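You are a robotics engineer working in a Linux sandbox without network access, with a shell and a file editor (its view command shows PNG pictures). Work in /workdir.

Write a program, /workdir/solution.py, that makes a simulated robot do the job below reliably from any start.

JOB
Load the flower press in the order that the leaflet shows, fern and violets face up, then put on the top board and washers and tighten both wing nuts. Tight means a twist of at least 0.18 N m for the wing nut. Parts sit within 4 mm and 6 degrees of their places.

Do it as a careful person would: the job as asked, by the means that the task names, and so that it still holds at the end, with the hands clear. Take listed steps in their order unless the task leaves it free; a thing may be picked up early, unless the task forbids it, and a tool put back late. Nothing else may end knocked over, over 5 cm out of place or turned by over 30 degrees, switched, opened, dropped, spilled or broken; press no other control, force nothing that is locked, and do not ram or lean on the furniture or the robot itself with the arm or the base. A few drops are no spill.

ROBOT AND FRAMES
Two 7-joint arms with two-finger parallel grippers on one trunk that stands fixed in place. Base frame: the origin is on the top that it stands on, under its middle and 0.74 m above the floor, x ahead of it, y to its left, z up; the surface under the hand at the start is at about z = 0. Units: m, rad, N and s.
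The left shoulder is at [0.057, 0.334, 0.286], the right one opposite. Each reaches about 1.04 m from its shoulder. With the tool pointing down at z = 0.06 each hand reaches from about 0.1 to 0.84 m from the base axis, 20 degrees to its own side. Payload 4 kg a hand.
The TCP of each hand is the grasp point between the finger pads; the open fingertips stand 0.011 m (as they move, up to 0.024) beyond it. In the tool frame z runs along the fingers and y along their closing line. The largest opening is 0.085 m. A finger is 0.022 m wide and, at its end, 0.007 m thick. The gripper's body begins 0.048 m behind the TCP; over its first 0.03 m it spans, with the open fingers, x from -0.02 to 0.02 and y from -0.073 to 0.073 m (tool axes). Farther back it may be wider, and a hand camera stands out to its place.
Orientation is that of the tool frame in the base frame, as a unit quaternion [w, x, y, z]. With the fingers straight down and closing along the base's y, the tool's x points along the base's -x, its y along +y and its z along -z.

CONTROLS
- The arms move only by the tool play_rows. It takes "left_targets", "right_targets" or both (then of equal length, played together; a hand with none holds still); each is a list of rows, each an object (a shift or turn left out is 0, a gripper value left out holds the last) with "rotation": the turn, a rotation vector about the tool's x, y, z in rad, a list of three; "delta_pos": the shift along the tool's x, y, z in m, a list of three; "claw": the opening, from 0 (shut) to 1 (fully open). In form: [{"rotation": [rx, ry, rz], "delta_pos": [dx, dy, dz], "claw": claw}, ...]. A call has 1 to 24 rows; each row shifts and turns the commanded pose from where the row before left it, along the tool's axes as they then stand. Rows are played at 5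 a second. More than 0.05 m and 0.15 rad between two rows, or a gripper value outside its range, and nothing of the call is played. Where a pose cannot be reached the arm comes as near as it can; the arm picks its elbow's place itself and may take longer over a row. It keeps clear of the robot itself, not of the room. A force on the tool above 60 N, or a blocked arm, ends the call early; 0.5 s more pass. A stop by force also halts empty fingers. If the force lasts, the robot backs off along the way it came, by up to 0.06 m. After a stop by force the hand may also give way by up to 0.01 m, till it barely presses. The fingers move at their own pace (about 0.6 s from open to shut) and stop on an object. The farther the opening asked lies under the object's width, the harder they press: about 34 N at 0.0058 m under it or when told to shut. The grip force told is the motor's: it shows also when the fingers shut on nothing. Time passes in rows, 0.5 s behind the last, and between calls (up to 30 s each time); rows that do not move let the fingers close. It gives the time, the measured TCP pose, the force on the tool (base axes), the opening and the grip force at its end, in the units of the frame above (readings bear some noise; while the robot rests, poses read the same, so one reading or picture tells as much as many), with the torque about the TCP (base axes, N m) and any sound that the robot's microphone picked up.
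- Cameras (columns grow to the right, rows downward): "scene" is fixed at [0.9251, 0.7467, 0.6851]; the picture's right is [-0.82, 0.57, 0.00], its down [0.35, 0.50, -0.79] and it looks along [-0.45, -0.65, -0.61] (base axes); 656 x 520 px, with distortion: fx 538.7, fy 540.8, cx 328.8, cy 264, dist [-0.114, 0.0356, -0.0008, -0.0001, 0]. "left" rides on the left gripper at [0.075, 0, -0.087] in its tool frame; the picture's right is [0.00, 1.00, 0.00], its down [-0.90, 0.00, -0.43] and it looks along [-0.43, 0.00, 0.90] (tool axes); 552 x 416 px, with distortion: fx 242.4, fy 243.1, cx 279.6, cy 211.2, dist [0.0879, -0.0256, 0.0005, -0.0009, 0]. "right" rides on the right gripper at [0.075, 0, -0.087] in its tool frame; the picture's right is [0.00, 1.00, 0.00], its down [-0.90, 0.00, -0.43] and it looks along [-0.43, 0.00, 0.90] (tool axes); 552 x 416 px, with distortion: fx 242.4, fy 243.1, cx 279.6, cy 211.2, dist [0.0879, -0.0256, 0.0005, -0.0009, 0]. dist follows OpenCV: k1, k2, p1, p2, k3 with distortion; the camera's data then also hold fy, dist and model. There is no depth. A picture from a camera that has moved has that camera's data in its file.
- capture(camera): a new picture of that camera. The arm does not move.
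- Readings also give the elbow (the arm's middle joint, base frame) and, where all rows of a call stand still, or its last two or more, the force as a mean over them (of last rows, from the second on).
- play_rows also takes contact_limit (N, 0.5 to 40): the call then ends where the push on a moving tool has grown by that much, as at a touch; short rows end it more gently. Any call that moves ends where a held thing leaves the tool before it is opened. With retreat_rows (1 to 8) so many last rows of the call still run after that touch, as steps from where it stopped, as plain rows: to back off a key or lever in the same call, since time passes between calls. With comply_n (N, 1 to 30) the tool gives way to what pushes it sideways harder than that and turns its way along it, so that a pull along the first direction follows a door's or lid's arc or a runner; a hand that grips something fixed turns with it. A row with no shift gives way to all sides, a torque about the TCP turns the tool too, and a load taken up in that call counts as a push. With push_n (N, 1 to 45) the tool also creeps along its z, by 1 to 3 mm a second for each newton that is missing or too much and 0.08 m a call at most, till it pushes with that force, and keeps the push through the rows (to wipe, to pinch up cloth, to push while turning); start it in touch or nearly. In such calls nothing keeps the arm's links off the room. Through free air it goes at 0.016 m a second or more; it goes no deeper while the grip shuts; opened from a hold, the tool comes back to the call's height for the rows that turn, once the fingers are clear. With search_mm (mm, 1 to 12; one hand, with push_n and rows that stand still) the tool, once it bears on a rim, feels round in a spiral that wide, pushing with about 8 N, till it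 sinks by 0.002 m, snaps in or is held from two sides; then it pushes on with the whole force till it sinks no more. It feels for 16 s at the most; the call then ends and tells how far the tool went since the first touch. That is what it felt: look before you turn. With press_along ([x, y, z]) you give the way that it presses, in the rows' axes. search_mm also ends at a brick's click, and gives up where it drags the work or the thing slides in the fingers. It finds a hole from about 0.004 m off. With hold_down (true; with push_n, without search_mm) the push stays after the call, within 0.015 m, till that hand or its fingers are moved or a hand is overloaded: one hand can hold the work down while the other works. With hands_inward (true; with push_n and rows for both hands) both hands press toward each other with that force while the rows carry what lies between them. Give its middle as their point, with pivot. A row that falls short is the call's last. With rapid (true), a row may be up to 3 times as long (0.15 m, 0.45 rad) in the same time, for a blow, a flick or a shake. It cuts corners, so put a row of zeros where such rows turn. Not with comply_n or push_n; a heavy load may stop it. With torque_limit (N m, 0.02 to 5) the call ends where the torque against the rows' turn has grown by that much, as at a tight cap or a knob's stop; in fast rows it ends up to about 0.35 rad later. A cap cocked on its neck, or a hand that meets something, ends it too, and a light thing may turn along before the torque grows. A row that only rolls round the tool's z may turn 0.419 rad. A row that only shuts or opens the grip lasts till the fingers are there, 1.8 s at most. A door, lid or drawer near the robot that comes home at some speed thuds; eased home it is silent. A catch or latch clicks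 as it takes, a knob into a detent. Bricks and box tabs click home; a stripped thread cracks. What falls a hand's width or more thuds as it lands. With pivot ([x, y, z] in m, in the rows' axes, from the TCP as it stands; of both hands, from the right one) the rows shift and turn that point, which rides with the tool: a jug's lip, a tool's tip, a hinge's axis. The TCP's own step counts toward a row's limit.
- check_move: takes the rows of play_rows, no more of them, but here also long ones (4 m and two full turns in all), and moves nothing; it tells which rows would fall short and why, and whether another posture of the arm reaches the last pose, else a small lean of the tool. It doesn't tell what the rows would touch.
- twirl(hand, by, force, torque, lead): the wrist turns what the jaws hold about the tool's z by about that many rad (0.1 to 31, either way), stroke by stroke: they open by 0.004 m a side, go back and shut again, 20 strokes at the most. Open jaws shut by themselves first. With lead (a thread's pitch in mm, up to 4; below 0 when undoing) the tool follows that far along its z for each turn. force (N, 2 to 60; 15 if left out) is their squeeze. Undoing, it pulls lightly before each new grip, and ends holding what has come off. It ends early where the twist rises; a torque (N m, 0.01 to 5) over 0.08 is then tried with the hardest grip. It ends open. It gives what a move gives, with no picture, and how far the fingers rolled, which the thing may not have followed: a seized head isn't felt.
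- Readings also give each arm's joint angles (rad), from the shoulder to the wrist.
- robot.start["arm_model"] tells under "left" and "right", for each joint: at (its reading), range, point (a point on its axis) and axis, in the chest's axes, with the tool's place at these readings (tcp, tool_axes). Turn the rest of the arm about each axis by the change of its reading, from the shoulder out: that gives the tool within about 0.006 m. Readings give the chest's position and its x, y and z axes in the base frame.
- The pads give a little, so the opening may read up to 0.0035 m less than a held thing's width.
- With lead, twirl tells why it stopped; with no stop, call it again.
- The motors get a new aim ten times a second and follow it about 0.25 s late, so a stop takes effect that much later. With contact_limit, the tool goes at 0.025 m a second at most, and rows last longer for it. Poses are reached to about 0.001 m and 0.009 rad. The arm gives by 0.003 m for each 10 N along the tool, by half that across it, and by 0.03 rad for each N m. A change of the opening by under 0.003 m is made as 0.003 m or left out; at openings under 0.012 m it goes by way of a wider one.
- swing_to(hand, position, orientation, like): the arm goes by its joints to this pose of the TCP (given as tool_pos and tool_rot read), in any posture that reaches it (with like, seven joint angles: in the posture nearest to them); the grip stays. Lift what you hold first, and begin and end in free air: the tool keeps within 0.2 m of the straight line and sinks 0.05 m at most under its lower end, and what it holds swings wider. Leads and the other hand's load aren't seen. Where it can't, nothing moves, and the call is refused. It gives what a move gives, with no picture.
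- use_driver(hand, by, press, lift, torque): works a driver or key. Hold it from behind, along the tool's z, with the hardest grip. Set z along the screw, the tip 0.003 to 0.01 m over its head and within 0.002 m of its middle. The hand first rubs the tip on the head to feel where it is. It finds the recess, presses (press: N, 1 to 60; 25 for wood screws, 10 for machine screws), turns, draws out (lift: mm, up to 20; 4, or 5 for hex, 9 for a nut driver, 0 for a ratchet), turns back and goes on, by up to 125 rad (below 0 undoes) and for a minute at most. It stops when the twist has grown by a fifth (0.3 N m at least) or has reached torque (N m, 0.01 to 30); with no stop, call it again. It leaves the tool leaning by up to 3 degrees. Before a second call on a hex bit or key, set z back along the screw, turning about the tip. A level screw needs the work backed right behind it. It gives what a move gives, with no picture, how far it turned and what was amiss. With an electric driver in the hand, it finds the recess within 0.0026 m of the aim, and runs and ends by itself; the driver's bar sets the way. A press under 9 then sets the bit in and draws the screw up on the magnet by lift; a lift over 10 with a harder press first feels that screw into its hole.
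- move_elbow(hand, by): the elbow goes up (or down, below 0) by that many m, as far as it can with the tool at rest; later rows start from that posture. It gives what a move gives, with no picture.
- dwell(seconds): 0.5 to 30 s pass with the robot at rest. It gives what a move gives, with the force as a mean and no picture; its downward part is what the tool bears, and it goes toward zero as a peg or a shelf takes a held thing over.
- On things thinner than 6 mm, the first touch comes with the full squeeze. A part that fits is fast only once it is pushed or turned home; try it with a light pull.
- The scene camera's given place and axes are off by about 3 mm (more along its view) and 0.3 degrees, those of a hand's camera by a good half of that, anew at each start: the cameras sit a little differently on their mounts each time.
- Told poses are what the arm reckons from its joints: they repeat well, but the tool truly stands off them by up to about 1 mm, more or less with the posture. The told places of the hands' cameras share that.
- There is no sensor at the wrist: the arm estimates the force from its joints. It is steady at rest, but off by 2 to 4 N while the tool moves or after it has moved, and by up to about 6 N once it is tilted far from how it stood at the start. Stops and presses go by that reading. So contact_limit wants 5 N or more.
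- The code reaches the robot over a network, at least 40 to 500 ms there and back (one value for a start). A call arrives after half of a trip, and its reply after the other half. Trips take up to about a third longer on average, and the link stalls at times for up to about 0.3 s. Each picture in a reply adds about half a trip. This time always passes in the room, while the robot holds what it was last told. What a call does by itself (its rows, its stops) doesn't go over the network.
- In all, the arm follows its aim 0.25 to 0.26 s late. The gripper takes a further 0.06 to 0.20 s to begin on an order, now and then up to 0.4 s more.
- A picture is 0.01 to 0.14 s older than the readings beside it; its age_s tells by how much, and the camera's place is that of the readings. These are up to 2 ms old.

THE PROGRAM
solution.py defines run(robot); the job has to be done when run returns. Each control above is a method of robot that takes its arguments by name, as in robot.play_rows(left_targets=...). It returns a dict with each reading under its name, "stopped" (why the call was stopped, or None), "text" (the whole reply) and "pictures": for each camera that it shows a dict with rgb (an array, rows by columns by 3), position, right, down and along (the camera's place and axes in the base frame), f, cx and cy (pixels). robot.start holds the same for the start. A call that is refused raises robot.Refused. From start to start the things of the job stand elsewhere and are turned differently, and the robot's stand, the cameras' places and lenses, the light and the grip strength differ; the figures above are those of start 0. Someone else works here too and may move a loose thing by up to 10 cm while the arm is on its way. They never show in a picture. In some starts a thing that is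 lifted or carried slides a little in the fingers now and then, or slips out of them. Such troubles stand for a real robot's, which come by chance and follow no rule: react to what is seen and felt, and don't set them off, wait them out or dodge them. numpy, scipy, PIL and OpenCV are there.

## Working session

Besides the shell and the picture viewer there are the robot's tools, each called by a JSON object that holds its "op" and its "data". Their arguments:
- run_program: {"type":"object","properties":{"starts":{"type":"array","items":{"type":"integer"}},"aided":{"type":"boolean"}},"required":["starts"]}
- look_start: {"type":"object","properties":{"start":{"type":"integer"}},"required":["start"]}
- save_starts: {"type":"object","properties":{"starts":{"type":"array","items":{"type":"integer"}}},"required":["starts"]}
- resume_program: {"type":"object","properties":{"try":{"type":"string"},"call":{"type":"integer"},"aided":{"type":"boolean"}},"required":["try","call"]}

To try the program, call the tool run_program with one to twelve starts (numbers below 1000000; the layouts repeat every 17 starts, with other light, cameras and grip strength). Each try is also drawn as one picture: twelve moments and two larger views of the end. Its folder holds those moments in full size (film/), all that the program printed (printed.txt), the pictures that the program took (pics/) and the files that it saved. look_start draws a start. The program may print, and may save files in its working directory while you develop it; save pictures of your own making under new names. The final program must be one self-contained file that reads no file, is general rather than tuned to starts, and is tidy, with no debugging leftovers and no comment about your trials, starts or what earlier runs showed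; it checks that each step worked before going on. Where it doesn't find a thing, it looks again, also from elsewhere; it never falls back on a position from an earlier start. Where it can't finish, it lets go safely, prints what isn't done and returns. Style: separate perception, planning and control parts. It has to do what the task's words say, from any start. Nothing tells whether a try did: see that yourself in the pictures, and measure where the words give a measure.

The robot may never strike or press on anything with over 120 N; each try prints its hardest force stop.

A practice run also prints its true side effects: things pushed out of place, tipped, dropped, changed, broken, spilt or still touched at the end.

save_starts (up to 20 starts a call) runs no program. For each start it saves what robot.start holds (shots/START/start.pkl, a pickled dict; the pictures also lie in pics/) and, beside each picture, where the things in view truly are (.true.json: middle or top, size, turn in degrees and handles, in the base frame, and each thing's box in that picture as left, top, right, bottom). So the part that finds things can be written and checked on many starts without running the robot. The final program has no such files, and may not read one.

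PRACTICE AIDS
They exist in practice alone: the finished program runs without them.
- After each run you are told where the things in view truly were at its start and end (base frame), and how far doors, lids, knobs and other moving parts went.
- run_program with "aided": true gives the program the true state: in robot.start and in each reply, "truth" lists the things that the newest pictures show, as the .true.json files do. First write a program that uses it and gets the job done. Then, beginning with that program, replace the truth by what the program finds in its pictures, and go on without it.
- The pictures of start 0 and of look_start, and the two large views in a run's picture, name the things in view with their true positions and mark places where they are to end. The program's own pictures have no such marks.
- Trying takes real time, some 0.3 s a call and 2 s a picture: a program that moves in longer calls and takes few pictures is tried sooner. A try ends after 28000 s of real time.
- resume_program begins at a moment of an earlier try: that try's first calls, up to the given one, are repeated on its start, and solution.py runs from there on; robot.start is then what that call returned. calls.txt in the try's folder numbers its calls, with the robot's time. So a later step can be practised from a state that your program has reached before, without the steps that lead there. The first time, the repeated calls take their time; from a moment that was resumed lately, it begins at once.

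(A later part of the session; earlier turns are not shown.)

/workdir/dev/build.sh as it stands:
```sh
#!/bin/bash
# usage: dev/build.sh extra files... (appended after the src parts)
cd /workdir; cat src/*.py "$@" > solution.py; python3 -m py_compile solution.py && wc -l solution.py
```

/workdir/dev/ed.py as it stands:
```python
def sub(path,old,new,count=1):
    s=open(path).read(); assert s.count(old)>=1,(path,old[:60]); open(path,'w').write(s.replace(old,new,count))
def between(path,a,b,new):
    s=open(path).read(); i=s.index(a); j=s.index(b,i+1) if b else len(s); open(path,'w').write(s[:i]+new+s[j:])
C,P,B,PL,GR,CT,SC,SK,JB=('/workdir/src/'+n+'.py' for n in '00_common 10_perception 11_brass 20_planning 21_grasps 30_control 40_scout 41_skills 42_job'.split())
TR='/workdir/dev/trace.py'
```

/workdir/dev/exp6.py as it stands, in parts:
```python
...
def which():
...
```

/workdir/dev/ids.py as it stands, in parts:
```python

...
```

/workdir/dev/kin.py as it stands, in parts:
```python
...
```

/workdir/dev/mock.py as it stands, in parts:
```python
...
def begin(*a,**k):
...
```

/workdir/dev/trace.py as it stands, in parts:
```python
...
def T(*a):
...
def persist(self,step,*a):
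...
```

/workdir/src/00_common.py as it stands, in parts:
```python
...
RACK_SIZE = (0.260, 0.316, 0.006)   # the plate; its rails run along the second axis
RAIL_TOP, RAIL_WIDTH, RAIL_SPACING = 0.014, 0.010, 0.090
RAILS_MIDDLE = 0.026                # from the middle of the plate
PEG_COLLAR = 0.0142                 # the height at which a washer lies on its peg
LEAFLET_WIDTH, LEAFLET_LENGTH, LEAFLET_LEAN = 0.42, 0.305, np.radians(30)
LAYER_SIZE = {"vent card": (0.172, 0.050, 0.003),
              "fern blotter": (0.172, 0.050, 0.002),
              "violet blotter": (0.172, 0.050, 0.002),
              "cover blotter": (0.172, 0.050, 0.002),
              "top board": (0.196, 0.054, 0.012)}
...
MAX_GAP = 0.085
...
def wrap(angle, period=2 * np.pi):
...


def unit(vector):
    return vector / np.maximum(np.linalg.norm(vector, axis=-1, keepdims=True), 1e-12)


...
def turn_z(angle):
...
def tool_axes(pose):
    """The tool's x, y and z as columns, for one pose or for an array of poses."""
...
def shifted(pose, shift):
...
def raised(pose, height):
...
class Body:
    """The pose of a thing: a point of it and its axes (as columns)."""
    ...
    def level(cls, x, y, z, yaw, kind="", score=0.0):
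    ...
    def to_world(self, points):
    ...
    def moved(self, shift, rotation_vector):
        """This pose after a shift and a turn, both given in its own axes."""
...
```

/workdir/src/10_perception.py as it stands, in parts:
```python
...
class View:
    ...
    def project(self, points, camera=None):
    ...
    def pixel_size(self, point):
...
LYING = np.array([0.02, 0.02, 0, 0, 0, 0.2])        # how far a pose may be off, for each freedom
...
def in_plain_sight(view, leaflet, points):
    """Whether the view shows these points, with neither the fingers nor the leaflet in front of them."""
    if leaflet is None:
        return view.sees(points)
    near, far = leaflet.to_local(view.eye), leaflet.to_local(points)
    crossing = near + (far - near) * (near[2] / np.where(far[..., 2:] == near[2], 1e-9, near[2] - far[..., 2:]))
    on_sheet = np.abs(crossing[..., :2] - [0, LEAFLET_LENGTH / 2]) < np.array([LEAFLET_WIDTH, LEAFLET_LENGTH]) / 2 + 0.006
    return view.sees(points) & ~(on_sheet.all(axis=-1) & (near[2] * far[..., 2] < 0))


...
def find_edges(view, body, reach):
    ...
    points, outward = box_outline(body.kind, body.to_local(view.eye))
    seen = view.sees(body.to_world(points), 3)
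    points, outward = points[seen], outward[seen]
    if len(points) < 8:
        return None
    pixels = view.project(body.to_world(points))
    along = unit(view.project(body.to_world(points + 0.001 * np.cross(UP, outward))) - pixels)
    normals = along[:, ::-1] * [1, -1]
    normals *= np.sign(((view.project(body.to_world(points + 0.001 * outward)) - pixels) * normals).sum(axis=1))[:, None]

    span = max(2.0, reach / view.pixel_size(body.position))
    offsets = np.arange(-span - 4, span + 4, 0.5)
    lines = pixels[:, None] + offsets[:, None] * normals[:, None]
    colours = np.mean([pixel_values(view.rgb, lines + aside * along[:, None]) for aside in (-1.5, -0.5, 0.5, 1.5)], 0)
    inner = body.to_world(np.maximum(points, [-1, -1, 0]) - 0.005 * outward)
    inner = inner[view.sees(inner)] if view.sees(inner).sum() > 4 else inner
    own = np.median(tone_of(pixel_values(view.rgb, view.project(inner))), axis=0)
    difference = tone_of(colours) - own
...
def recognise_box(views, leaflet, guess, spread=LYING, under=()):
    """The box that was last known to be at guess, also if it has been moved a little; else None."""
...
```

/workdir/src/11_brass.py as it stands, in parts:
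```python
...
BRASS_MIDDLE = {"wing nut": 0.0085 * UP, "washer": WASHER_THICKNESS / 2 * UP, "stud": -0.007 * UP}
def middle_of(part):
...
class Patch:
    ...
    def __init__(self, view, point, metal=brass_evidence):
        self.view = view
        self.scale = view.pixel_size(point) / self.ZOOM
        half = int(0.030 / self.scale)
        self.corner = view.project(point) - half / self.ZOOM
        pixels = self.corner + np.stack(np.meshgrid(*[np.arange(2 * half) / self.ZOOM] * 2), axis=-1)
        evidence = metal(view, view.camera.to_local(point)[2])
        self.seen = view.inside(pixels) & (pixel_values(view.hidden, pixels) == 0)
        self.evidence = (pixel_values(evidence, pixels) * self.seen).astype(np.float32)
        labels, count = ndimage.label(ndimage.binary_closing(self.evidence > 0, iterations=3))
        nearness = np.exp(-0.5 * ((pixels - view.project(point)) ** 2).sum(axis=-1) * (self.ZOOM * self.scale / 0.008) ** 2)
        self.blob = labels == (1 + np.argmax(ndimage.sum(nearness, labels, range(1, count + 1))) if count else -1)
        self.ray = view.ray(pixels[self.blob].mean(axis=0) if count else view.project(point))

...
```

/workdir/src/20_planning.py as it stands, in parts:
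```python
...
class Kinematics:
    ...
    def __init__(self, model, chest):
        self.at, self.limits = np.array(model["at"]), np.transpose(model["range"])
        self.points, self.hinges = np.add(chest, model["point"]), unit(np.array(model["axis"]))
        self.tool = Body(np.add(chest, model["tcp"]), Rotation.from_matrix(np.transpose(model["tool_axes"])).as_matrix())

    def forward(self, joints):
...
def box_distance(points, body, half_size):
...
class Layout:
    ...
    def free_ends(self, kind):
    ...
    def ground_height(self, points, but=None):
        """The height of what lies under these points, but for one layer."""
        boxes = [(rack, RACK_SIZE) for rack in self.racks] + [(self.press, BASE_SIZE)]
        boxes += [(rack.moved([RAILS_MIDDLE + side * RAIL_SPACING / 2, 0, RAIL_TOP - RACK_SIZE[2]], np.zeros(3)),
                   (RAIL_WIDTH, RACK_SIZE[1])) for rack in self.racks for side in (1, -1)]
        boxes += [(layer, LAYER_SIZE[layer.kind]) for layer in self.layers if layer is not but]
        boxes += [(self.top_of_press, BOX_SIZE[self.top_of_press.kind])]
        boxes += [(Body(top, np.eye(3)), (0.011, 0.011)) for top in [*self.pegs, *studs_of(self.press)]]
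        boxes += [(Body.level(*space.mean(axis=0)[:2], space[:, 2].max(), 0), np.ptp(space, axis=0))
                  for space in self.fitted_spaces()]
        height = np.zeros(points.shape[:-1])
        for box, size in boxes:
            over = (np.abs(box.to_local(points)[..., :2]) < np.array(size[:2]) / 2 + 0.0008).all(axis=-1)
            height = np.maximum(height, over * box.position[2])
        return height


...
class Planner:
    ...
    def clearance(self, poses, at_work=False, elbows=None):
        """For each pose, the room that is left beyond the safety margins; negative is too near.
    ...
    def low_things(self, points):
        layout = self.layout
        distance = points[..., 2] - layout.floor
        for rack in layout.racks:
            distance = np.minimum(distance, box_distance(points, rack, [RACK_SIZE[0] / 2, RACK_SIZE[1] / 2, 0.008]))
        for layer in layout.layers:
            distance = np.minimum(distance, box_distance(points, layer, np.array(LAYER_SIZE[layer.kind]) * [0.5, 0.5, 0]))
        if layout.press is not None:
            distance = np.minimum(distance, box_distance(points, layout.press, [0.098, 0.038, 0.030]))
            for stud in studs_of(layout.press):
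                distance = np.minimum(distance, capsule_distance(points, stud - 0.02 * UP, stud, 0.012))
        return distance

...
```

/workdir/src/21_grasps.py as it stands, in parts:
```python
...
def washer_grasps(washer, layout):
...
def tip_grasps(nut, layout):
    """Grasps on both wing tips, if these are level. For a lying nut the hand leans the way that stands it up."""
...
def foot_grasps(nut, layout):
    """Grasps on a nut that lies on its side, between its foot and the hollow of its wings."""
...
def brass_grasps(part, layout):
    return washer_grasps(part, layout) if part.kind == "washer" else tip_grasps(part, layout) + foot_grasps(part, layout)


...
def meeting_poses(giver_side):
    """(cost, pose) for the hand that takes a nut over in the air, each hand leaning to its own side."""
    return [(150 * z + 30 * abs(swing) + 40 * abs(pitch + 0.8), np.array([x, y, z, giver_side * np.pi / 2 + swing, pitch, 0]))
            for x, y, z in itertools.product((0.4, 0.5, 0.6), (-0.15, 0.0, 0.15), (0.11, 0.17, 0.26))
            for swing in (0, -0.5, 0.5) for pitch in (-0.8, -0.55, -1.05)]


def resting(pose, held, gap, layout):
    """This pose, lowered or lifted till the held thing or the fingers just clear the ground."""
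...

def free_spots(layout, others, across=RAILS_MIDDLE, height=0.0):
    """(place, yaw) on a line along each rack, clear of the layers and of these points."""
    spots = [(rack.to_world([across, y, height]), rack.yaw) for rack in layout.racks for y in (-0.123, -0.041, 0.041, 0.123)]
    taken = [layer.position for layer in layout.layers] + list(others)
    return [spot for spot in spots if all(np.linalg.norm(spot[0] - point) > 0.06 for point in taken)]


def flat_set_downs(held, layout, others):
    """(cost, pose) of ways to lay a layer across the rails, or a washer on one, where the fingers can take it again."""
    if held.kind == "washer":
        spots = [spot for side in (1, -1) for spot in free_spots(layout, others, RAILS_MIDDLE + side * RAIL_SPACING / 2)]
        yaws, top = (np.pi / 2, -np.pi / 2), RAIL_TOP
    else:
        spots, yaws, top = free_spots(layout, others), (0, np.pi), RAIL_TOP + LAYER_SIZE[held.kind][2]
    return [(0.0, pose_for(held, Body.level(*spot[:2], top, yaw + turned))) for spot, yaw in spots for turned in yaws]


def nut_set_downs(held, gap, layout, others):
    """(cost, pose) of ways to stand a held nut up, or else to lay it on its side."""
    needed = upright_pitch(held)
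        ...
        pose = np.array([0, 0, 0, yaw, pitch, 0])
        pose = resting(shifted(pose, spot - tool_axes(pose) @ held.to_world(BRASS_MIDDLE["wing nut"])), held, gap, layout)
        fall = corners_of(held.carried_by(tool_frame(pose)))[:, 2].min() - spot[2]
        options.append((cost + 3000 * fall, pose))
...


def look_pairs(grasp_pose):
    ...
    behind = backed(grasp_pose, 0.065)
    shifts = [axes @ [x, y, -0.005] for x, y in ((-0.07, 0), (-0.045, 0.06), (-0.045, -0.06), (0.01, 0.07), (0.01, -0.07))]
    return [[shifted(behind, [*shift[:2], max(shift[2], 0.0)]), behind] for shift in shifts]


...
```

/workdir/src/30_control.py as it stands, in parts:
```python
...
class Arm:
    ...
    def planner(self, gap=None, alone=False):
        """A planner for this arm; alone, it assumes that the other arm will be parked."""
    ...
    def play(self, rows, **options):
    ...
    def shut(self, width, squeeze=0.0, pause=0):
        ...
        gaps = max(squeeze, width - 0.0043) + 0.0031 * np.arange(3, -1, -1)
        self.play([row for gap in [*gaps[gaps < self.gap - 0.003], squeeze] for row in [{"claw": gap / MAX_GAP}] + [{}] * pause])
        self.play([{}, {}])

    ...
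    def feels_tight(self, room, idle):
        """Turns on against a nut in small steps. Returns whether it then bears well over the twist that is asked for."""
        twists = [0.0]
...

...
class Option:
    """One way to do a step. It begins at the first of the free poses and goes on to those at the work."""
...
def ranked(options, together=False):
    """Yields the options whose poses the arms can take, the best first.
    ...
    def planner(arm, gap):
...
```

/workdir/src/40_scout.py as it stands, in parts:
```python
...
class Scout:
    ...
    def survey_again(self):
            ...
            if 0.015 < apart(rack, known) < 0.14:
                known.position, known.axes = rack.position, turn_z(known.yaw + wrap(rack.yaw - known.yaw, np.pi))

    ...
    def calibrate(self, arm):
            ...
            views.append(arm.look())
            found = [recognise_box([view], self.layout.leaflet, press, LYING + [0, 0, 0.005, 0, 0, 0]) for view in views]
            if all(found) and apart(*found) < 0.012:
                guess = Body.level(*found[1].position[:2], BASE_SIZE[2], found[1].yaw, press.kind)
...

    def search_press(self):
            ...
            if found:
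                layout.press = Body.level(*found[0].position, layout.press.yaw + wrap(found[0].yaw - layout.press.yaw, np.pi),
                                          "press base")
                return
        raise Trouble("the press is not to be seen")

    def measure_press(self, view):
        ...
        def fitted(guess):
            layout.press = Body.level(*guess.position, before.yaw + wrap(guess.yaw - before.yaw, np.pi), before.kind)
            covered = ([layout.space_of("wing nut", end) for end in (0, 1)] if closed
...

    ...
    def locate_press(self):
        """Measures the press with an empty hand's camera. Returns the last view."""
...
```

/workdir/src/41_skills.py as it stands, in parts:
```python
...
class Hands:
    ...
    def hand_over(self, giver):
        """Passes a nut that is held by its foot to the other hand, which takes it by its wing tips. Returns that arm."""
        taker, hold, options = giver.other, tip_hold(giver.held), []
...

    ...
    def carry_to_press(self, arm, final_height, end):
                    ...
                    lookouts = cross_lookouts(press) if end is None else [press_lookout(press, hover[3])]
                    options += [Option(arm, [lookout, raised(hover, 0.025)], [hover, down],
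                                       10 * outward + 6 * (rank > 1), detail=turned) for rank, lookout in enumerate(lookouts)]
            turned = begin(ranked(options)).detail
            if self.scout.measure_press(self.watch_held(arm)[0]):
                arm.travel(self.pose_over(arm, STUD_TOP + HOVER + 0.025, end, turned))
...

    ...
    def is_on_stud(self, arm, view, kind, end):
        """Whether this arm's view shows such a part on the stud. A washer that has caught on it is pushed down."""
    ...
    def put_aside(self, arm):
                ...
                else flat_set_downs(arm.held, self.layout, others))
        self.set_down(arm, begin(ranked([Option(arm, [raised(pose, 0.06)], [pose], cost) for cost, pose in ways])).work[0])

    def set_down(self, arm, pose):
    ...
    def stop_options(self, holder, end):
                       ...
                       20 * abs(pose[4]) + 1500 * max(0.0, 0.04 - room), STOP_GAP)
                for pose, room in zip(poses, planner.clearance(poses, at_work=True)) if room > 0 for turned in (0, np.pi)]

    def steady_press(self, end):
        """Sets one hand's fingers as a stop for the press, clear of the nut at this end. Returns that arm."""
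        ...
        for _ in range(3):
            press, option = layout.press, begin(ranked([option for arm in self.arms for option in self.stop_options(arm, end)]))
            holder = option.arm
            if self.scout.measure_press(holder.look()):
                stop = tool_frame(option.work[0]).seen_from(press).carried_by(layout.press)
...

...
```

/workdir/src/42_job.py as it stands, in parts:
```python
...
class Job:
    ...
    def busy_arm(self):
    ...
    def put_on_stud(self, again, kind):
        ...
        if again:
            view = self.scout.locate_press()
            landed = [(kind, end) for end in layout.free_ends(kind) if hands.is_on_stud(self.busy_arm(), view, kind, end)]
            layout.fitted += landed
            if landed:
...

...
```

```bash
cd /workdir; python3 - <<'E'
exec(open('/workdir/dev/ed.py').read())
sub(C,'''def unit(vector):''','''def same_way_round(yaw, like):
    """This yaw or its opposite, whichever is nearer to like."""
    return like + wrap(yaw - like, np.pi)


def unit(vector):''')
sub(SC,'turn_z(known.yaw + wrap(rack.yaw - known.yaw, np.pi))','turn_z(same_way_round(rack.yaw, known.yaw))')
sub(SC,'''                layout.press = Body.level(*found[0].position, layout.press.yaw + wrap(found[0].yaw - layout.press.yaw, np.pi),
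                                          "press base")
''','''                yaw = same_way_round(found[0].yaw, layout.press.yaw)
                layout.press = Body.level(*found[0].position, yaw, "press base")
''')
sub(SC,'before.yaw + wrap(guess.yaw - before.yaw, np.pi)','same_way_round(guess.yaw, before.yaw)')
sub(SC,'''            found = [recognise_box([view], self.layout.leaflet, press, LYING + [0, 0, 0.005, 0, 0, 0]) for view in views]
''','''            spread = LYING + [0, 0, 0.005, 0, 0, 0]
            found = [recognise_box([view], self.layout.leaflet, press, spread) for view in views]
''')
sub(P,'''    on_sheet = np.abs(crossing[..., :2] - [0, LEAFLET_LENGTH / 2]) < np.array([LEAFLET_WIDTH, LEAFLET_LENGTH]) / 2 + 0.006
''','''    half = np.array([LEAFLET_WIDTH, LEAFLET_LENGTH]) / 2
    on_sheet = np.abs(crossing[..., :2] - [0, half[1]]) < half + 0.006
''')
sub(P,'''    normals *= np.sign(((view.project(body.to_world(points + 0.001 * outward)) - pixels) * normals).sum(axis=1))[:, None]
''','''    outside = view.project(body.to_world(points + 0.001 * outward)) - pixels
    normals *= np.sign((outside * normals).sum(axis=1))[:, None]
''')
sub(B,'''        nearness = np.exp(-0.5 * ((pixels - view.project(point)) ** 2).sum(axis=-1) * (self.ZOOM * self.scale / 0.008) ** 2)
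''','''        distances = np.linalg.norm(pixels - view.project(point), axis=-1) * view.pixel_size(point)
        nearness = np.exp(-0.5 * (distances / 0.008) ** 2)
''')
sub(PL,'''        self.tool = Body(np.add(chest, model["tcp"]), Rotation.from_matrix(np.transpose(model["tool_axes"])).as_matrix())
''','''        axes = Rotation.from_matrix(np.transpose(model["tool_axes"])).as_matrix()
        self.tool = Body(np.add(chest, model["tcp"]), axes)
''')
sub(PL,'''            distance = np.minimum(distance, box_distance(points, layer, np.array(LAYER_SIZE[layer.kind]) * [0.5, 0.5, 0]))
''','''            half = np.array(LAYER_SIZE[layer.kind]) * [0.5, 0.5, 0]
            distance = np.minimum(distance, box_distance(points, layer, half))
''')
sub(GR,'''    return washer_grasps(part, layout) if part.kind == "washer" else tip_grasps(part, layout) + foot_grasps(part, layout)
''','''    if part.kind == "washer":
        return washer_grasps(part, layout)
    return tip_grasps(part, layout) + foot_grasps(part, layout)
''')
sub(GR,'''    return [(150 * z + 30 * abs(swing) + 40 * abs(pitch + 0.8), np.array([x, y, z, giver_side * np.pi / 2 + swing, pitch, 0]))
''','''    return [(150 * z + 30 * abs(swing) + 40 * abs(pitch + 0.8),
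             np.array([x, y, z, giver_side * np.pi / 2 + swing, pitch, 0]))
''')
sub(GR,'''    spots = [(rack.to_world([across, y, height]), rack.yaw) for rack in layout.racks for y in (-0.123, -0.041, 0.041, 0.123)]
''','''    spots = [(rack.to_world([across, y, 0]), rack.yaw) for rack in layout.racks for y in (-0.123, -0.041, 0.041, 0.123)]
''')
sub(GR,'across=RAILS_MIDDLE, height=0.0):','across=RAILS_MIDDLE):')
sub(GR,'''        spots = [spot for side in (1, -1) for spot in free_spots(layout, others, RAILS_MIDDLE + side * RAIL_SPACING / 2)]
''','''        spots = [spot for rail in RAILS for spot in free_spots(layout, others, rail)]
''')
sub(C,'''RAIL_TOP, RAIL_WIDTH, RAIL_SPACING = 0.014, 0.010, 0.090
RAILS_MIDDLE = 0.026                # from the middle of the plate
''','''RAIL_TOP, RAIL_WIDTH = 0.014, 0.010
RAILS = (0.071, -0.019)             # from the middle of the plate
RAILS_MIDDLE = sum(RAILS) / 2
''')
sub(PL,'''        boxes += [(rack.moved([RAILS_MIDDLE + side * RAIL_SPACING / 2, 0, RAIL_TOP - RACK_SIZE[2]], np.zeros(3)),
                   (RAIL_WIDTH, RACK_SIZE[1])) for rack in self.racks for side in (1, -1)]
''','''        boxes += [(rack.moved([rail, 0, RAIL_TOP - RACK_SIZE[2]], np.zeros(3)), (RAIL_WIDTH, RACK_SIZE[1]))
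                  for rack in self.racks for rail in RAILS]
''')
sub(GR,'''        pose = resting(shifted(pose, spot - tool_axes(pose) @ held.to_world(BRASS_MIDDLE["wing nut"])), held, gap, layout)
''','''        pose = resting(shifted(pose, spot - tool_axes(pose) @ middle_of(held)), held, gap, layout)
''')
sub(GR,'''    shifts = [axes @ [x, y, -0.005] for x, y in ((-0.07, 0), (-0.045, 0.06), (-0.045, -0.06), (0.01, 0.07), (0.01, -0.07))]
''','''    offsets = [(-0.07, 0), (-0.045, 0.06), (-0.045, -0.06), (0.01, 0.07), (0.01, -0.07)]
    shifts = [axes @ [x, y, -0.005] for x, y in offsets]
''')
sub(CT,'''        self.play([row for gap in [*gaps[gaps < self.gap - 0.003], squeeze] for row in [{"claw": gap / MAX_GAP}] + [{}] * pause])
''','''        gaps = [*gaps[gaps < self.gap - 0.003], squeeze]
        self.play([row for gap in gaps for row in [{"claw": gap / MAX_GAP}] + [{}] * pause])
''')
sub(CT,'"""Turns on against a nut in small steps. Returns whether it then bears well over the twist that is asked for."""','"""Turns on against a nut in small steps. Returns whether it bears well over the twist that is asked for."""')
sub(SK,'"""Passes a nut that is held by its foot to the other hand, which takes it by its wing tips. Returns that arm."""','"""Passes a nut that is held by its foot to the other hand, which takes its wing tips. Returns that arm."""')
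sub(SK,'''                    options += [Option(arm, [lookout, raised(hover, 0.025)], [hover, down],
                                       10 * outward + 6 * (rank > 1), detail=turned) for rank, lookout in enumerate(lookouts)]
''','''                    options += [Option(arm, [lookout, raised(hover, 0.025)], [hover, down],
                                       10 * outward + 6 * (rank > 1), detail=turned)
                                for rank, lookout in enumerate(lookouts)]
''')
sub(SK,'''        self.set_down(arm, begin(ranked([Option(arm, [raised(pose, 0.06)], [pose], cost) for cost, pose in ways])).work[0])
''','''        option = begin(ranked([Option(arm, [raised(pose, 0.06)], [pose], cost) for cost, pose in ways]))
        self.set_down(arm, option.work[0])
''')
sub(SK,'''                for pose, room in zip(poses, planner.clearance(poses, at_work=True)) if room > 0 for turned in (0, np.pi)]
''','''                for pose, room in zip(poses, planner.clearance(poses, at_work=True)) if room > 0
                for turned in (0, np.pi)]
''')
sub(SK,'''            press, option = layout.press, begin(ranked([option for arm in self.arms for option in self.stop_options(arm, end)]))
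            holder = option.arm
''','''            option = begin(ranked([option for arm in self.arms for option in self.stop_options(arm, end)]))
            press, holder = layout.press, option.arm
''')
sub(JB,'''            view = self.scout.locate_press()
            landed = [(kind, end) for end in layout.free_ends(kind) if hands.is_on_stud(self.busy_arm(), view, kind, end)]
''','''            view, arm = self.scout.locate_press(), self.busy_arm()
            landed = [(kind, end) for end in layout.free_ends(kind) if hands.is_on_stud(arm, view, kind, end)]
''')
E
awk 'length>120 {print FILENAME":"FNR": "length": "$0}' src/*.py; python3 dev/lint.py; grep -n "RAIL_SPACING" -r src dev/*.py; sleep 200; cat /tmp/mall0.txt /tmp/m0.txt /tmp/m1.txt
```

```text
undefined set()
unused set()
unknown attrs set()
long lines 0
0 0 ok  t747 cpu16 chk68 sw0 y0.61 [] []
1 0 ok  t742 cpu15 chk68 sw0 y0.58 [] []
2 0 ok  t810 cpu30 chk74 sw0 y0.50 ['NoWay:sweep_free', 'sweep'] []
3 0 ok  t758 cpu16 chk70 sw0 y0.61 [] []
4 0 ok  t766 cpu16 chk70 sw0 y0.61 [] []
5 0 ok  t713 cpu13 chk64 sw0 y0.51 [] []
6 0 ok  t747 cpu16 chk67 sw0 y0.51 [] []
7 0 ok  t743 cpu14 chk66 sw0 y0.57 [] []
8 0 ok  t749 cpu16 chk68 sw0 y0.52 [] []
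9 0 ok  t812 cpu22 chk76 sw0 y0.57 ['sweep'] []
10 0 ok  t787 cpu19 chk71 sw0 y0.50 [] []
11 0 ok  t784 cpu19 chk71 sw0 y0.53 [] []
12 0 ok  t793 cpu18 chk82 sw0 y0.59 [] ['Trouble: stroke stopped.']
13 0 ok  t749 cpu16 chk67 sw0 y0.51 [] []
14 0 ok  t757 cpu16 chk68 sw0 y0.54 [] []
15 0 ok  t737 cpu15 chk69 sw0 y0.56 [] ['Trouble: the right arm finds no free way.']
16 0 ok  t745 cpu15 chk67 sw0 y0.51 [] []
0 0 ok  t747 cpu16 chk68 sw0 y0.61 [] []
2 0 ok  t810 cpu30 chk74 sw0 y0.50 ['NoWay:sweep_free', 'sweep'] []
4 0 ok  t766 cpu16 chk70 sw0 y0.61 [] []
6 0 ok  t747 cpu16 chk67 sw0 y0.51 [] []
8 0 ok  t749 cpu16 chk68 sw0 y0.52 [] []
10 0 ok  t787 cpu19 chk71 sw0 y0.50 [] []
12 0 ok  t793 cpu18 chk82 sw0 y0.59 [] ['Trouble: stroke stopped.']
14 0 ok  t757 cpu16 chk68 sw0 y0.54 [] []
16 0 ok  t745 cpu15 chk67 sw0 y0.51 [] []
1 0 ok  t742 cpu15 chk68 sw0 y0.58 [] []
3 0 ok  t758 cpu16 chk70 sw0 y0.61 [] []
5 0 ok  t713 cpu13 chk64 sw0 y0.51 [] []
7 0 ok  t743 cpu14 chk66 sw0 y0.57 [] []
9 0 ok  t812 cpu22 chk76 sw0 y0.57 ['sweep'] []
11 0 ok  t784 cpu19 chk71 sw0 y0.53 [] []
13 0 ok  t749 cpu16 chk67 sw0 y0.51 [] []
15 0 ok  t737 cpu15 chk69 sw0 y0.56 [] ['Trouble: the right arm finds no free way.']
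```

```bash
cd /workdir; cat > dev/plan.py <<'E'
PLAN={14:['full'],0:['cover blotter','washer','full'],5:['washer','vent card','wing nut'],16:['fern blotter','full']}
_tb=Job.tighten_both
def tighten_both(s):
    _tb(s)
    if 'full' in PLAN.get(which(),()): T('#### AGAIN'); s.persist(s.tighten,0)
Job.tighten_both=tighten_both
E
dev/build.sh dev/trace.py dev/ids.py dev/plan.py dev/exp6.py; python3 dev/mock.py "[5]" "[0]"
```

```text
2734 solution.py
5 0 ok  t713 cpu12 chk64 sw0 y0.51 [] []
```

{"op": "run_program", "data": {"starts": [14,0,5,16], "aided": true}}

```text
start 14: the program ran to its end; ended at 770 s after 553 calls; force stops 0; side effects: none; picture: runs/036_start14/film.png
truly, at the start (base frame, m): press base middle [0.404, 0.012, 0.032], turned 132.0 degrees; vent card middle [0.384, -0.253, 0.016], turned 49.0 degrees; fern blotter middle [0.593, 0.176, 0.015], turned 48.0 degrees; cover blotter middle [0.259, -0.147, 0.015], turned 49.0 degrees; vent card middle [0.197, -0.093, 0.016], turned 49.0 degrees; violet blotter middle [0.321, -0.2, 0.015], turned 49.0 degrees; cover blotter middle [0.714, 0.066, 0.015], turned 48.0 degrees; vent card middle [0.653, 0.121, 0.016], turned 48.0 degrees; top board middle [0.532, 0.231, 0.02], turned 48.0 degrees; washer middle [0.173, -0.249, 0.015], turned 49.0 degrees; washer middle [0.683, 0.275, 0.015], turned 48.0 degrees; wing nut middle [0.2, -0.288, 0.013], turned 112.0 degrees; wing nut middle [0.742, 0.221, 0.016], turned 138.0 degrees; right sheet rack middle [0.64, 0.168, 0.009], turned 48.0 degrees; flower press leaflet middle [0.216, 0.188, 0.133], turned 41.0 degrees; left sheet rack middle [0.273, -0.193, 0.009], turned 49.0 degrees
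truly, at the end (base frame, m): press base middle [0.406, 0.015, 0.032], turned 120.0 degrees; vent card middle [0.406, 0.016, 0.035], turned 121.0 degrees; fern blotter middle [0.406, 0.016, 0.024], turned -60.0 degrees; cover blotter middle [0.407, 0.016, 0.026], turned 120.0 degrees; vent card middle [0.405, 0.016, 0.021], turned -59.0 degrees; violet blotter middle [0.407, 0.016, 0.031], turned 120.0 degrees; cover blotter middle [0.406, 0.017, 0.033], turned 120.0 degrees; vent card middle [0.406, 0.016, 0.028], turned -60.0 degrees; top board middle [0.405, 0.015, 0.043], turned -60.0 degrees; washer middle [0.443, -0.047, 0.049], turned 80.0 degrees; washer middle [0.37, 0.078, 0.049], turned -83.0 degrees; wing nut middle [0.442, -0.047, 0.06], turned 166.0 degrees; wing nut middle [0.37, 0.078, 0.06], turned -172.0 degrees
Done: the press is loaded and both wing nuts are tight.
robot time 769.7 cpu 27 pics 91

start 0: the program ran to its end; ended at 1830 s after 1331 calls; force stops 0; side effects: none; picture: runs/036_start0/film.png
truly, at the start (base frame, m): press base middle [0.45, 0.08, 0.032], turned 90.0 degrees; vent card middle [0.584, -0.146, 0.016], turned 92.0 degrees; fern blotter middle [0.439, 0.335, 0.015], turned 97.0 degrees; cover blotter middle [0.42, -0.152, 0.015], turned 92.0 degrees; vent card middle [0.338, -0.156, 0.016], turned 92.0 degrees; violet blotter middle [0.502, -0.149, 0.015], turned 92.0 degrees; cover blotter middle [0.601, 0.356, 0.015], turned 97.0 degrees; vent card middle [0.52, 0.345, 0.016], turned 97.0 degrees; top board middle [0.357, 0.324, 0.02], turned 97.0 degrees; washer middle [0.426, -0.286, 0.015], turned 92.0 degrees; washer middle [0.422, 0.468, 0.015], turned 97.0 degrees; wing nut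 middle [0.496, -0.302, 0.013], turned 64.0 degrees; wing nut middle [0.502, 0.478, 0.016], turned -173.0 degrees; left sheet rack middle [0.462, -0.177, 0.009], turned 92.0 degrees; right sheet rack middle [0.476, 0.366, 0.009], turned 97.0 degrees; flower press leaflet middle [0.175, -0.016, 0.133], turned 92.0 degrees
truly, at the end (base frame, m): press base middle [0.45, 0.08, 0.032], turned 89.0 degrees; vent card middle [0.451, 0.079, 0.028], turned 89.0 degrees; fern blotter middle [0.449, 0.08, 0.024], turned 89.0 degrees; cover blotter middle [0.45, 0.08, 0.032], turned 90.0 degrees; vent card middle [0.451, 0.08, 0.021], turned 90.0 degrees; violet blotter middle [0.451, 0.08, 0.031], turned 90.0 degrees; cover blotter middle [0.451, 0.08, 0.026], turned 89.0 degrees; top board middle [0.45, 0.08, 0.042], turned 90.0 degrees; washer middle [0.45, 0.009, 0.049], turned -177.0 degrees; washer middle [0.507, 0.055, 0.001], turned -75.0 degrees; wing nut middle [0.497, -0.3, 0.013], turned 64.0 degrees; wing nut middle [0.502, 0.478, 0.016], turned -173.0 degrees
Trouble: injected drop.
Trouble: injected drop.
Trouble: the fingers did not shut on it squarely.
Trouble: the washer slipped out of the right hand.
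Trouble: the next part is nowhere to be seen or out of reach.
Trouble: the next part is nowhere to be seen or out of reach.
Trouble: the next part is nowhere to be seen or out of reach.
Trouble: the next part is nowhere to be seen or out of reach.
Trouble: the next part is nowhere to be seen or out of reach.
Trouble: the next part is nowhere to be seen or out of reach.
Trouble: the next part is nowhere to be seen or out of reach.
Trouble: the fingers did not shut on it squarely.
Trouble: the next part is nowhere to be seen or out of reach.
Giving up, as a step failed 9 times. Not done: putting on the washers, putting on the wing nuts, tightening the wing nuts.
robot time 1830.3 cpu 309 pics 377

start 5: the program ran to its end; ended at 1681 s after 1017 calls; force stops 1, the hardest at 60 N; side effects: none; picture: runs/036_start5/film.png
truly, at the start (base frame, m): press base middle [0.418, -0.006, 0.032], turned 112.0 degrees; vent card middle [0.353, -0.261, 0.016], turned 43.0 degrees; fern blotter middle [0.599, 0.203, 0.015], turned 48.0 degrees; cover blotter middle [0.242, -0.141, 0.015], turned 43.0 degrees; vent card middle [0.186, -0.08, 0.016], turned 43.0 degrees; violet blotter middle [0.298, -0.201, 0.015], turned 43.0 degrees; cover blotter middle [0.722, 0.094, 0.015], turned 48.0 degrees; vent card middle [0.66, 0.149, 0.016], turned 48.0 degrees; top board middle [0.538, 0.258, 0.02], turned 48.0 degrees; washer middle [0.144, -0.233, 0.015], turned 43.0 degrees; washer middle [0.689, 0.303, 0.015], turned 48.0 degrees; wing nut middle [0.199, -0.291, 0.016], turned 133.0 degrees; wing nut middle [0.749, 0.249, 0.016], turned 138.0 degrees; right sheet rack middle [0.647, 0.195, 0.009], turned 48.0 degrees; flower press leaflet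 middle [0.227, 0.2, 0.133], turned 42.0 degrees; left sheet rack middle [0.251, -0.188, 0.009], turned 43.0 degrees
truly, at the end (base frame, m): press base middle [0.414, -0.002, 0.032], turned 112.0 degrees; vent card middle [0.415, -0.003, 0.021], turned 112.0 degrees; fern blotter middle [0.414, -0.003, 0.024], turned 112.0 degrees; cover blotter middle [0.414, -0.002, 0.026], turned 112.0 degrees; vent card middle [0.413, -0.002, 0.035], turned 112.0 degrees; violet blotter middle [0.415, -0.003, 0.031], turned 112.0 degrees; cover blotter middle [0.414, -0.001, 0.032], turned 112.0 degrees; vent card middle [0.414, -0.002, 0.028], turned 112.0 degrees; top board middle [0.414, -0.001, 0.042], turned -68.0 degrees; washer middle [0.387, 0.065, 0.049], turned 88.0 degrees; washer middle [0.415, 0.031, 0.057], turned 90.0 degrees; wing nut middle [0.199, -0.291, 0.016], turned 133.0 degrees; wing nut middle [0.749, 0.249, 0.016], turned 138.0 degrees; left sheet rack middle [0.251, -0.188, 0.009], turned 43.0 degrees; flower press leaflet middle [0.227, 0.2, 0.133], turned 42.0 degrees
Trouble: injected drop.
Trouble: the next part is nowhere to be seen or out of reach.
Trouble: the next part is nowhere to be seen or out of reach.
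Trouble: the vent card slipped out of the right hand.
Trouble: the next part is nowhere to be seen or out of reach.
Trouble: injected drop.
Trouble: the fingers did not shut on it squarely.
Trouble: the fingers did not shut on it squarely.
Trouble: the washer slipped out of the right hand.
Trouble: the fingers did not shut on it squarely.
Trouble: the fingers did not shut on it squarely.
Trouble: the washer slipped out of the right hand.
Trouble: the next part is nowhere to be seen or out of reach.
Trouble: the next part is nowhere to be seen or out of reach.
Trouble: the left arm cannot get out of the way.
Giving up, as a step failed 9 times. Not done: putting on the washers, putting on the wing nuts, tightening the wing nuts.
robot time 1680.4 cpu 167 pics 236

start 16: the program ran to its end; ended at 581 s after 415 calls; force stops 0; side effects: none; picture: runs/036_start16/film.png
truly, at the start (base frame, m): press base middle [0.445, 0.01, 0.032], turned -48.0 degrees; vent card middle [0.385, -0.263, 0.016], turned 45.0 degrees; fern blotter middle [0.581, 0.183, 0.015], turned 49.0 degrees; cover blotter middle [0.269, -0.146, 0.015], turned 45.0 degrees; vent card middle [0.212, -0.088, 0.016], turned 45.0 degrees; violet blotter middle [0.327, -0.204, 0.015], turned 45.0 degrees; cover blotter middle [0.704, 0.075, 0.015], turned 49.0 degrees; vent card middle [0.642, 0.129, 0.016], turned 49.0 degrees; top board middle [0.519, 0.237, 0.02], turned 49.0 degrees; washer middle [0.67, 0.283, 0.015], turned 49.0 degrees; wing nut middle [0.231, -0.298, 0.016], turned 135.0 degrees; wing nut middle [0.691, 0.4, 0.007], turned -107.0 degrees; right sheet rack middle [0.629, 0.176, 0.009], turned 49.0 degrees; flower press leaflet middle [0.237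, 0.191, 0.133], turned 43.0 degrees; left sheet rack middle [0.28, -0.194, 0.009], turned 45.0 degrees
truly, at the end (base frame, m): press base middle [0.445, 0.01, 0.032], turned -48.0 degrees; vent card middle [0.385, -0.263, 0.016], turned 45.0 degrees; fern blotter middle [0.522, -0.119, 0.001], turned 54.0 degrees; cover blotter middle [0.269, -0.146, 0.015], turned 45.0 degrees; vent card middle [0.446, 0.009, 0.022], turned 132.0 degrees; violet blotter middle [0.327, -0.204, 0.015], turned 45.0 degrees; cover blotter middle [0.704, 0.075, 0.015], turned 49.0 degrees; vent card middle [0.642, 0.129, 0.016], turned 49.0 degrees; top board middle [0.519, 0.237, 0.02], turned 49.0 degrees; washer middle [0.175, -0.241, 0.015], turned 45.0 degrees; washer middle [0.67, 0.283, 0.015], turned 49.0 degrees; wing nut middle [0.231, -0.298, 0.016], turned 135.0 degrees; wing nut middle [0.691, 0.4, 0.007], turned -107.0 degrees; flower press leaflet middle [0.237, 0.191, 0.133], turned 43.0 degrees
Trouble: injected drop.
Trouble: the next part is nowhere to be seen or out of reach.
Trouble: the next part is nowhere to be seen or out of reach.
Trouble: no arm can get there.
Trouble: no arm can get there.
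Trouble: the left arm cannot get out of the way.
Trouble: no arm can get there.
Trouble: no arm can get there.
Trouble: the left arm cannot get out of the way.
Giving up, as a step failed 9 times. Not done: loading the layers and the top board, finding the washers and the wing nuts, putting on the washers, putting on the wing nuts, tightening the wing nuts.
robot time 581.3 cpu 123 pics 36
```

```bash
cd /workdir; awk '/INJECTED/{f=1} f' runs/036_start16/trace.txt | cut -c1-220 | head -60; echo; grep -n "AGAIN" -A22 runs/036_start14/trace.txt | cut -c1-200
```

```text
 110.2 w  165 INJECTED fern blotter [ 0.5 -0.1  0. ]
 110.2 w  165 !! load_layer False fern blotter Trouble injected drop
 113.2 w  168 begin  -> Opt(left [444.3  10.4 115. ][312.1   0.    0. ] c0) 
 113.2 w  170 measure_press V12 -> True <press base [445.6   9.2  20. ] y131.9 t0.0 r0 s0.97>
 113.2 w  170 note_stacked V12 fern blotter -> False 
 113.2 w  171     move_elbow None 
 123.9 w  182 begin  -> Opt(right [ 505.9 -165.9  181. ][190.   11.5   0. ] c0) 
 126.2 w  187 find_fallen (V14,V15) <leaflet [293.6 131.9   0. ] y42.2 t60.0 r0 s0.88> <fern blotter [ 535. -110.   10.] y55.0 t0.0 r0 s0.95> -> <fern blotter [ 520.4 -119.2    1.7] y53.6 t2.6 r-0 s1.00> 
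 126.2 w  187 examine_layer <fern blotter [ 535. -110.   10.] y55.0 t0.0 r0 s0.95> -> <fern blotter [ 520.4 -119.2    1.7] y53.6 t2.6 r-0 s1.00> 
 126.2 w  187 !! begin  NoWay no arm can get there
 130.3 w  191 begin  -> Opt(right [ 556.9 -140.5  287.4][150.   11.5   0. ] c2) 
 133.3 w  195 begin  -> Opt(right [485.2 -20.3 287.4][150.   11.5   0. ] c2) 
 137.1 w  201 begin  -> Opt(right [ 450.  -291.2  288.8][90.  25.2  0. ] c3) 
 140.3 w  205 begin  -> Opt(right [ 459.1 -100.9  181. ][100.   11.5   0. ] c0) 
 142.7 w  210 find_fallen (V19,V20) <leaflet [293.6 131.9   0. ] y42.2 t60.0 r0 s0.88> <fern blotter [ 515. -130.   10.] y55.0 t0.0 r0 s0.58> -> <fern blotter [ 520.4 -118.8    1.4] y53.6 t2.2 r-0 s1.00> 
 142.7 w  210 examine_layer <fern blotter [ 515. -130.   10.] y55.0 t0.0 r0 s0.58> -> <fern blotter [ 520.4 -118.8    1.4] y53.6 t2.2 r-0 s1.00> 
 146.1 w  214 begin  -> Opt(right [ 488.6 -161.1  110.7][52.8 19.9  2.3] c128) 
 146.1 w  215 !! begin  NoWay no arm can get there
 146.1 w  216     move_elbow None 
 150.5 w  220 begin  -> Opt(right [ 638.1 -107.2  262.5][60.  -5.7  0. ] c8) 
 154.0 w  225 begin  -> Opt(right [ 685.6 -295.1  288.8][120.   25.2   0. ] c3) 
 158.5 w  231 begin  -> Opt(right [220.3 -35.2 287.4][120.   11.5   0. ] c2) 
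 169.4 w  245 begin  -> Opt(right [ 200.  -291.2  288.8][90.  25.2  0. ] c3) 
 169.4 w  248     move_elbow None 
 182.9 w  261 begin  -> Opt(left [429.7 355.2 287.4][300.   11.5   0. ] c2) 
 186.1 w  266 begin  -> Opt(left [592.8 381.9 262.5][330.   -5.7   0. ] c8) 
 186.1 w  273     move_elbow None 
 190.2 w  274    check: left hand would fall short: row 17 (row 17: the arm would meet the robot's body; short by 0.013 m and 0.122 rad; another posture of the arm reaches the last pose)
 190.2 w  275    check: left hand would fall short: row 17 (row 17: the arm would meet the robot's body; short by 0.031 m and 0.122 rad; another posture of the arm reaches the last pose)
 190.2 w  275    check: left hand would fall short: row 17 (row 17: the arm would meet the robot's body; short by 0.017 m and 0.087 rad; another posture of the arm reaches the last pose)
 190.2 w  276    check: left hand would fall short: row 17 (row 17: the arm would meet the robot's body; short by 0.02 m and 0.07 rad; another posture of the arm reaches the last pose)
 196.1 w  282 begin  -> Opt(left [214.4 344.9 288.8][60.  25.2  0. ] c3) 
 196.1 w  284 !! load_layer True fern blotter Trouble the next part is nowhere to be seen or out of reach
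 196.1 w  286     move_elbow None 
 202.9 w  298     move_elbow None 
 210.6 w  303 begin  -> Opt(right [444.3  10.4 115. ][312.1   0.    0. ] c0) 
 210.6 w  303 measure_press V30 -> True <press base [444.3  10.3  20. ] y132.1 t0.0 r0 s0.97>
 210.6 w  304 note_stacked V30 fern blotter -> False 
 210.6 w  306     move_elbow None 
 224.1 w  319 begin  -> Opt(right [595.1 -91.1 181. ][325.   11.5   0. ] c0) 
 226.4 w  324 find_fallen (V32,V33) <leaflet [293.6 131.9   0. ] y42.2 t60.0 r0 s0.88> <fern blotter [ 535. -110.   10.] y55.0 t0.0 r0 s0.95> -> <fern blotter [ 520.7 -119.2    1.1] y53.6 t3.1 r0 s1.00> 
 226.4 w  324 examine_layer <fern blotter [ 535. -110.   10.] y55.0 t0.0 r0 s0.95> -> <fern blotter [ 520.7 -119.2    1.1] y53.6 t3.1 r0 s1.00> 
 226.4 w  324 !! begin  NoWay no arm can get there
 233.9 w  333 begin  -> Opt(left [342.7 640.5 287.4][240.   11.5   0. ] c2) 
 247.6 w  350 begin  -> Opt(left [179.7 355.2 287.4][300.   11.5   0. ] c2) 
 247.6 w  360 !! begin  NoWay no arm can get there
 247.6 w  367 !! begin  NoWay no arm can get there
 247.6 w  384     move_elbow None 
 264.5 w  385     move_elbow None 
 265.6 w  387     move_elbow None 
 266.8 w  390     move_elbow None 
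 268.8 w  392     move_elbow None 
 269.9 w  393     move_elbow None 
 271.1 w  395     move_elbow None 
 272.6 w  396     move_elbow None 
 273.8 w  398     move_elbow None 
 275.0 w  403 !! begin  NoWay no arm can get there
 275.0 w  411     move_elbow None 
 282.5 w  413     move_elbow None 
 283.6 w  414     move_elbow None 

403: 715.8 w 2286 #### AGAIN
404- 715.8 w 2286 @call 519 tighten 0
405- 721.0 w 2293     move_elbow None 
406- 727.6 w 2298 begin  -> Opt(left [405.2  13.9 115. ][123.6   0.    0. ] c10) 
407- 727.6 w 2299 measure_press V88 -> True <press base [406.6  14.   20. ] y123.6 t0.0 r0 s1.00>
408- 734.5 w 2306 settle left [399.7 117.4  82.6][-101.4  -28.6   -0. ] -> None err [ 0.1 -0.1  0.6][ 0.1  0.1 -0.1]
409- 736.1 w 2308 lower left [399.7 117.4  60.6][-101.4  -28.6   -0. ] -> -0.0003 err [ 0.2 -0.6 -0.3][ 0.1  0.1 -0.1] F[1.1, -1.2, 2.7]
410- 736.1 w 2308 steady_press 0 -> left 
411- 742.5 w 2315 begin  -> Opt(right [ 446.4 -116.   154. ][270.   0.   0.] c0) 
412- 743.6 w 2317 seen_on_stud (V89,V90) wing nut 0 -> <wing nut [445.  -45.4  50.5] y-172.8 t0.0 r0 s0.69> 
413- 743.6 w 2317 measure_nut_on_stud right 0 -> <wing nut [445.  -45.4  50.5] y-172.8 t0.0 r0 s0.69> 
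414- 746.9 w 2321 begin  -> Opt(right [445.  -45.4 118.5][187.2   0.    0. ] c5) 
415- 748.5 w 2322 settle right [445.  -45.4 100.5][187.2   0.    0. ] -> None err [ 0.1 -0.4  0.5][-0.   0.2 -0.1]
416- 750.1 w 2325 lower right [445.  -45.4  78.5][187.2   0.    0. ] -> -0.0007 err [ 0.6  0.3 -0.7][-0.   0.1 -0.1] F[-0.9, 3.0, -1.0]
417- 750.1 w 2334     stop stopped in row 4 (right hand): the torque grew by the amount asked; the commanded pose is now the measured one
418- 752.0 w 2334 spin right 0.9103 0.0000 -> stopped in row 4 (right hand): the torque grew by the amount asked; the commanded pose is now the measured one [443.7 -46.5  78.7][-207.7   -0.2   -0.1] g
419- 752.8 w 2339 spin right 0.0800 -> None [442.  -45.   78.6][-211.8   -0.4    0.2] gap 0.0124 Tz 0.15 F [-1.9, 3.1, 0.9] j7 -0.487
420- 753.6 w 2345 spin right 0.0800 -> None [442.8 -46.8  79. ][-216.3   -0.4    0.2] gap 0.0124 Tz 0.33 F [-1.0, 1.0, 0.9] j7 -0.552
421- 754.4 w 2353 spin right 0.0800 -> None [441.6 -46.6  78.9][-219.8   -0.3   -0.2] gap 0.0132 Tz 0.75 F [-4.6, -2.1, 1.4] j7 -0.614
422- 754.4 w 2353 feels_tight right 0.9030 -0.0200 -> True 
423- 754.4 w 2353 turn_tight right 0.9103 -> None [441.6 -46.6  78.9][-219.8   -0.3   -0.2]
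424- 756.8 w 2366 let_go right 0.0348 -> None [-2.3 -0.2  0.1][ 1.8  0.  -0.1] gap 0.0481
425- 757.8 w 2369     move_elbow None 
```

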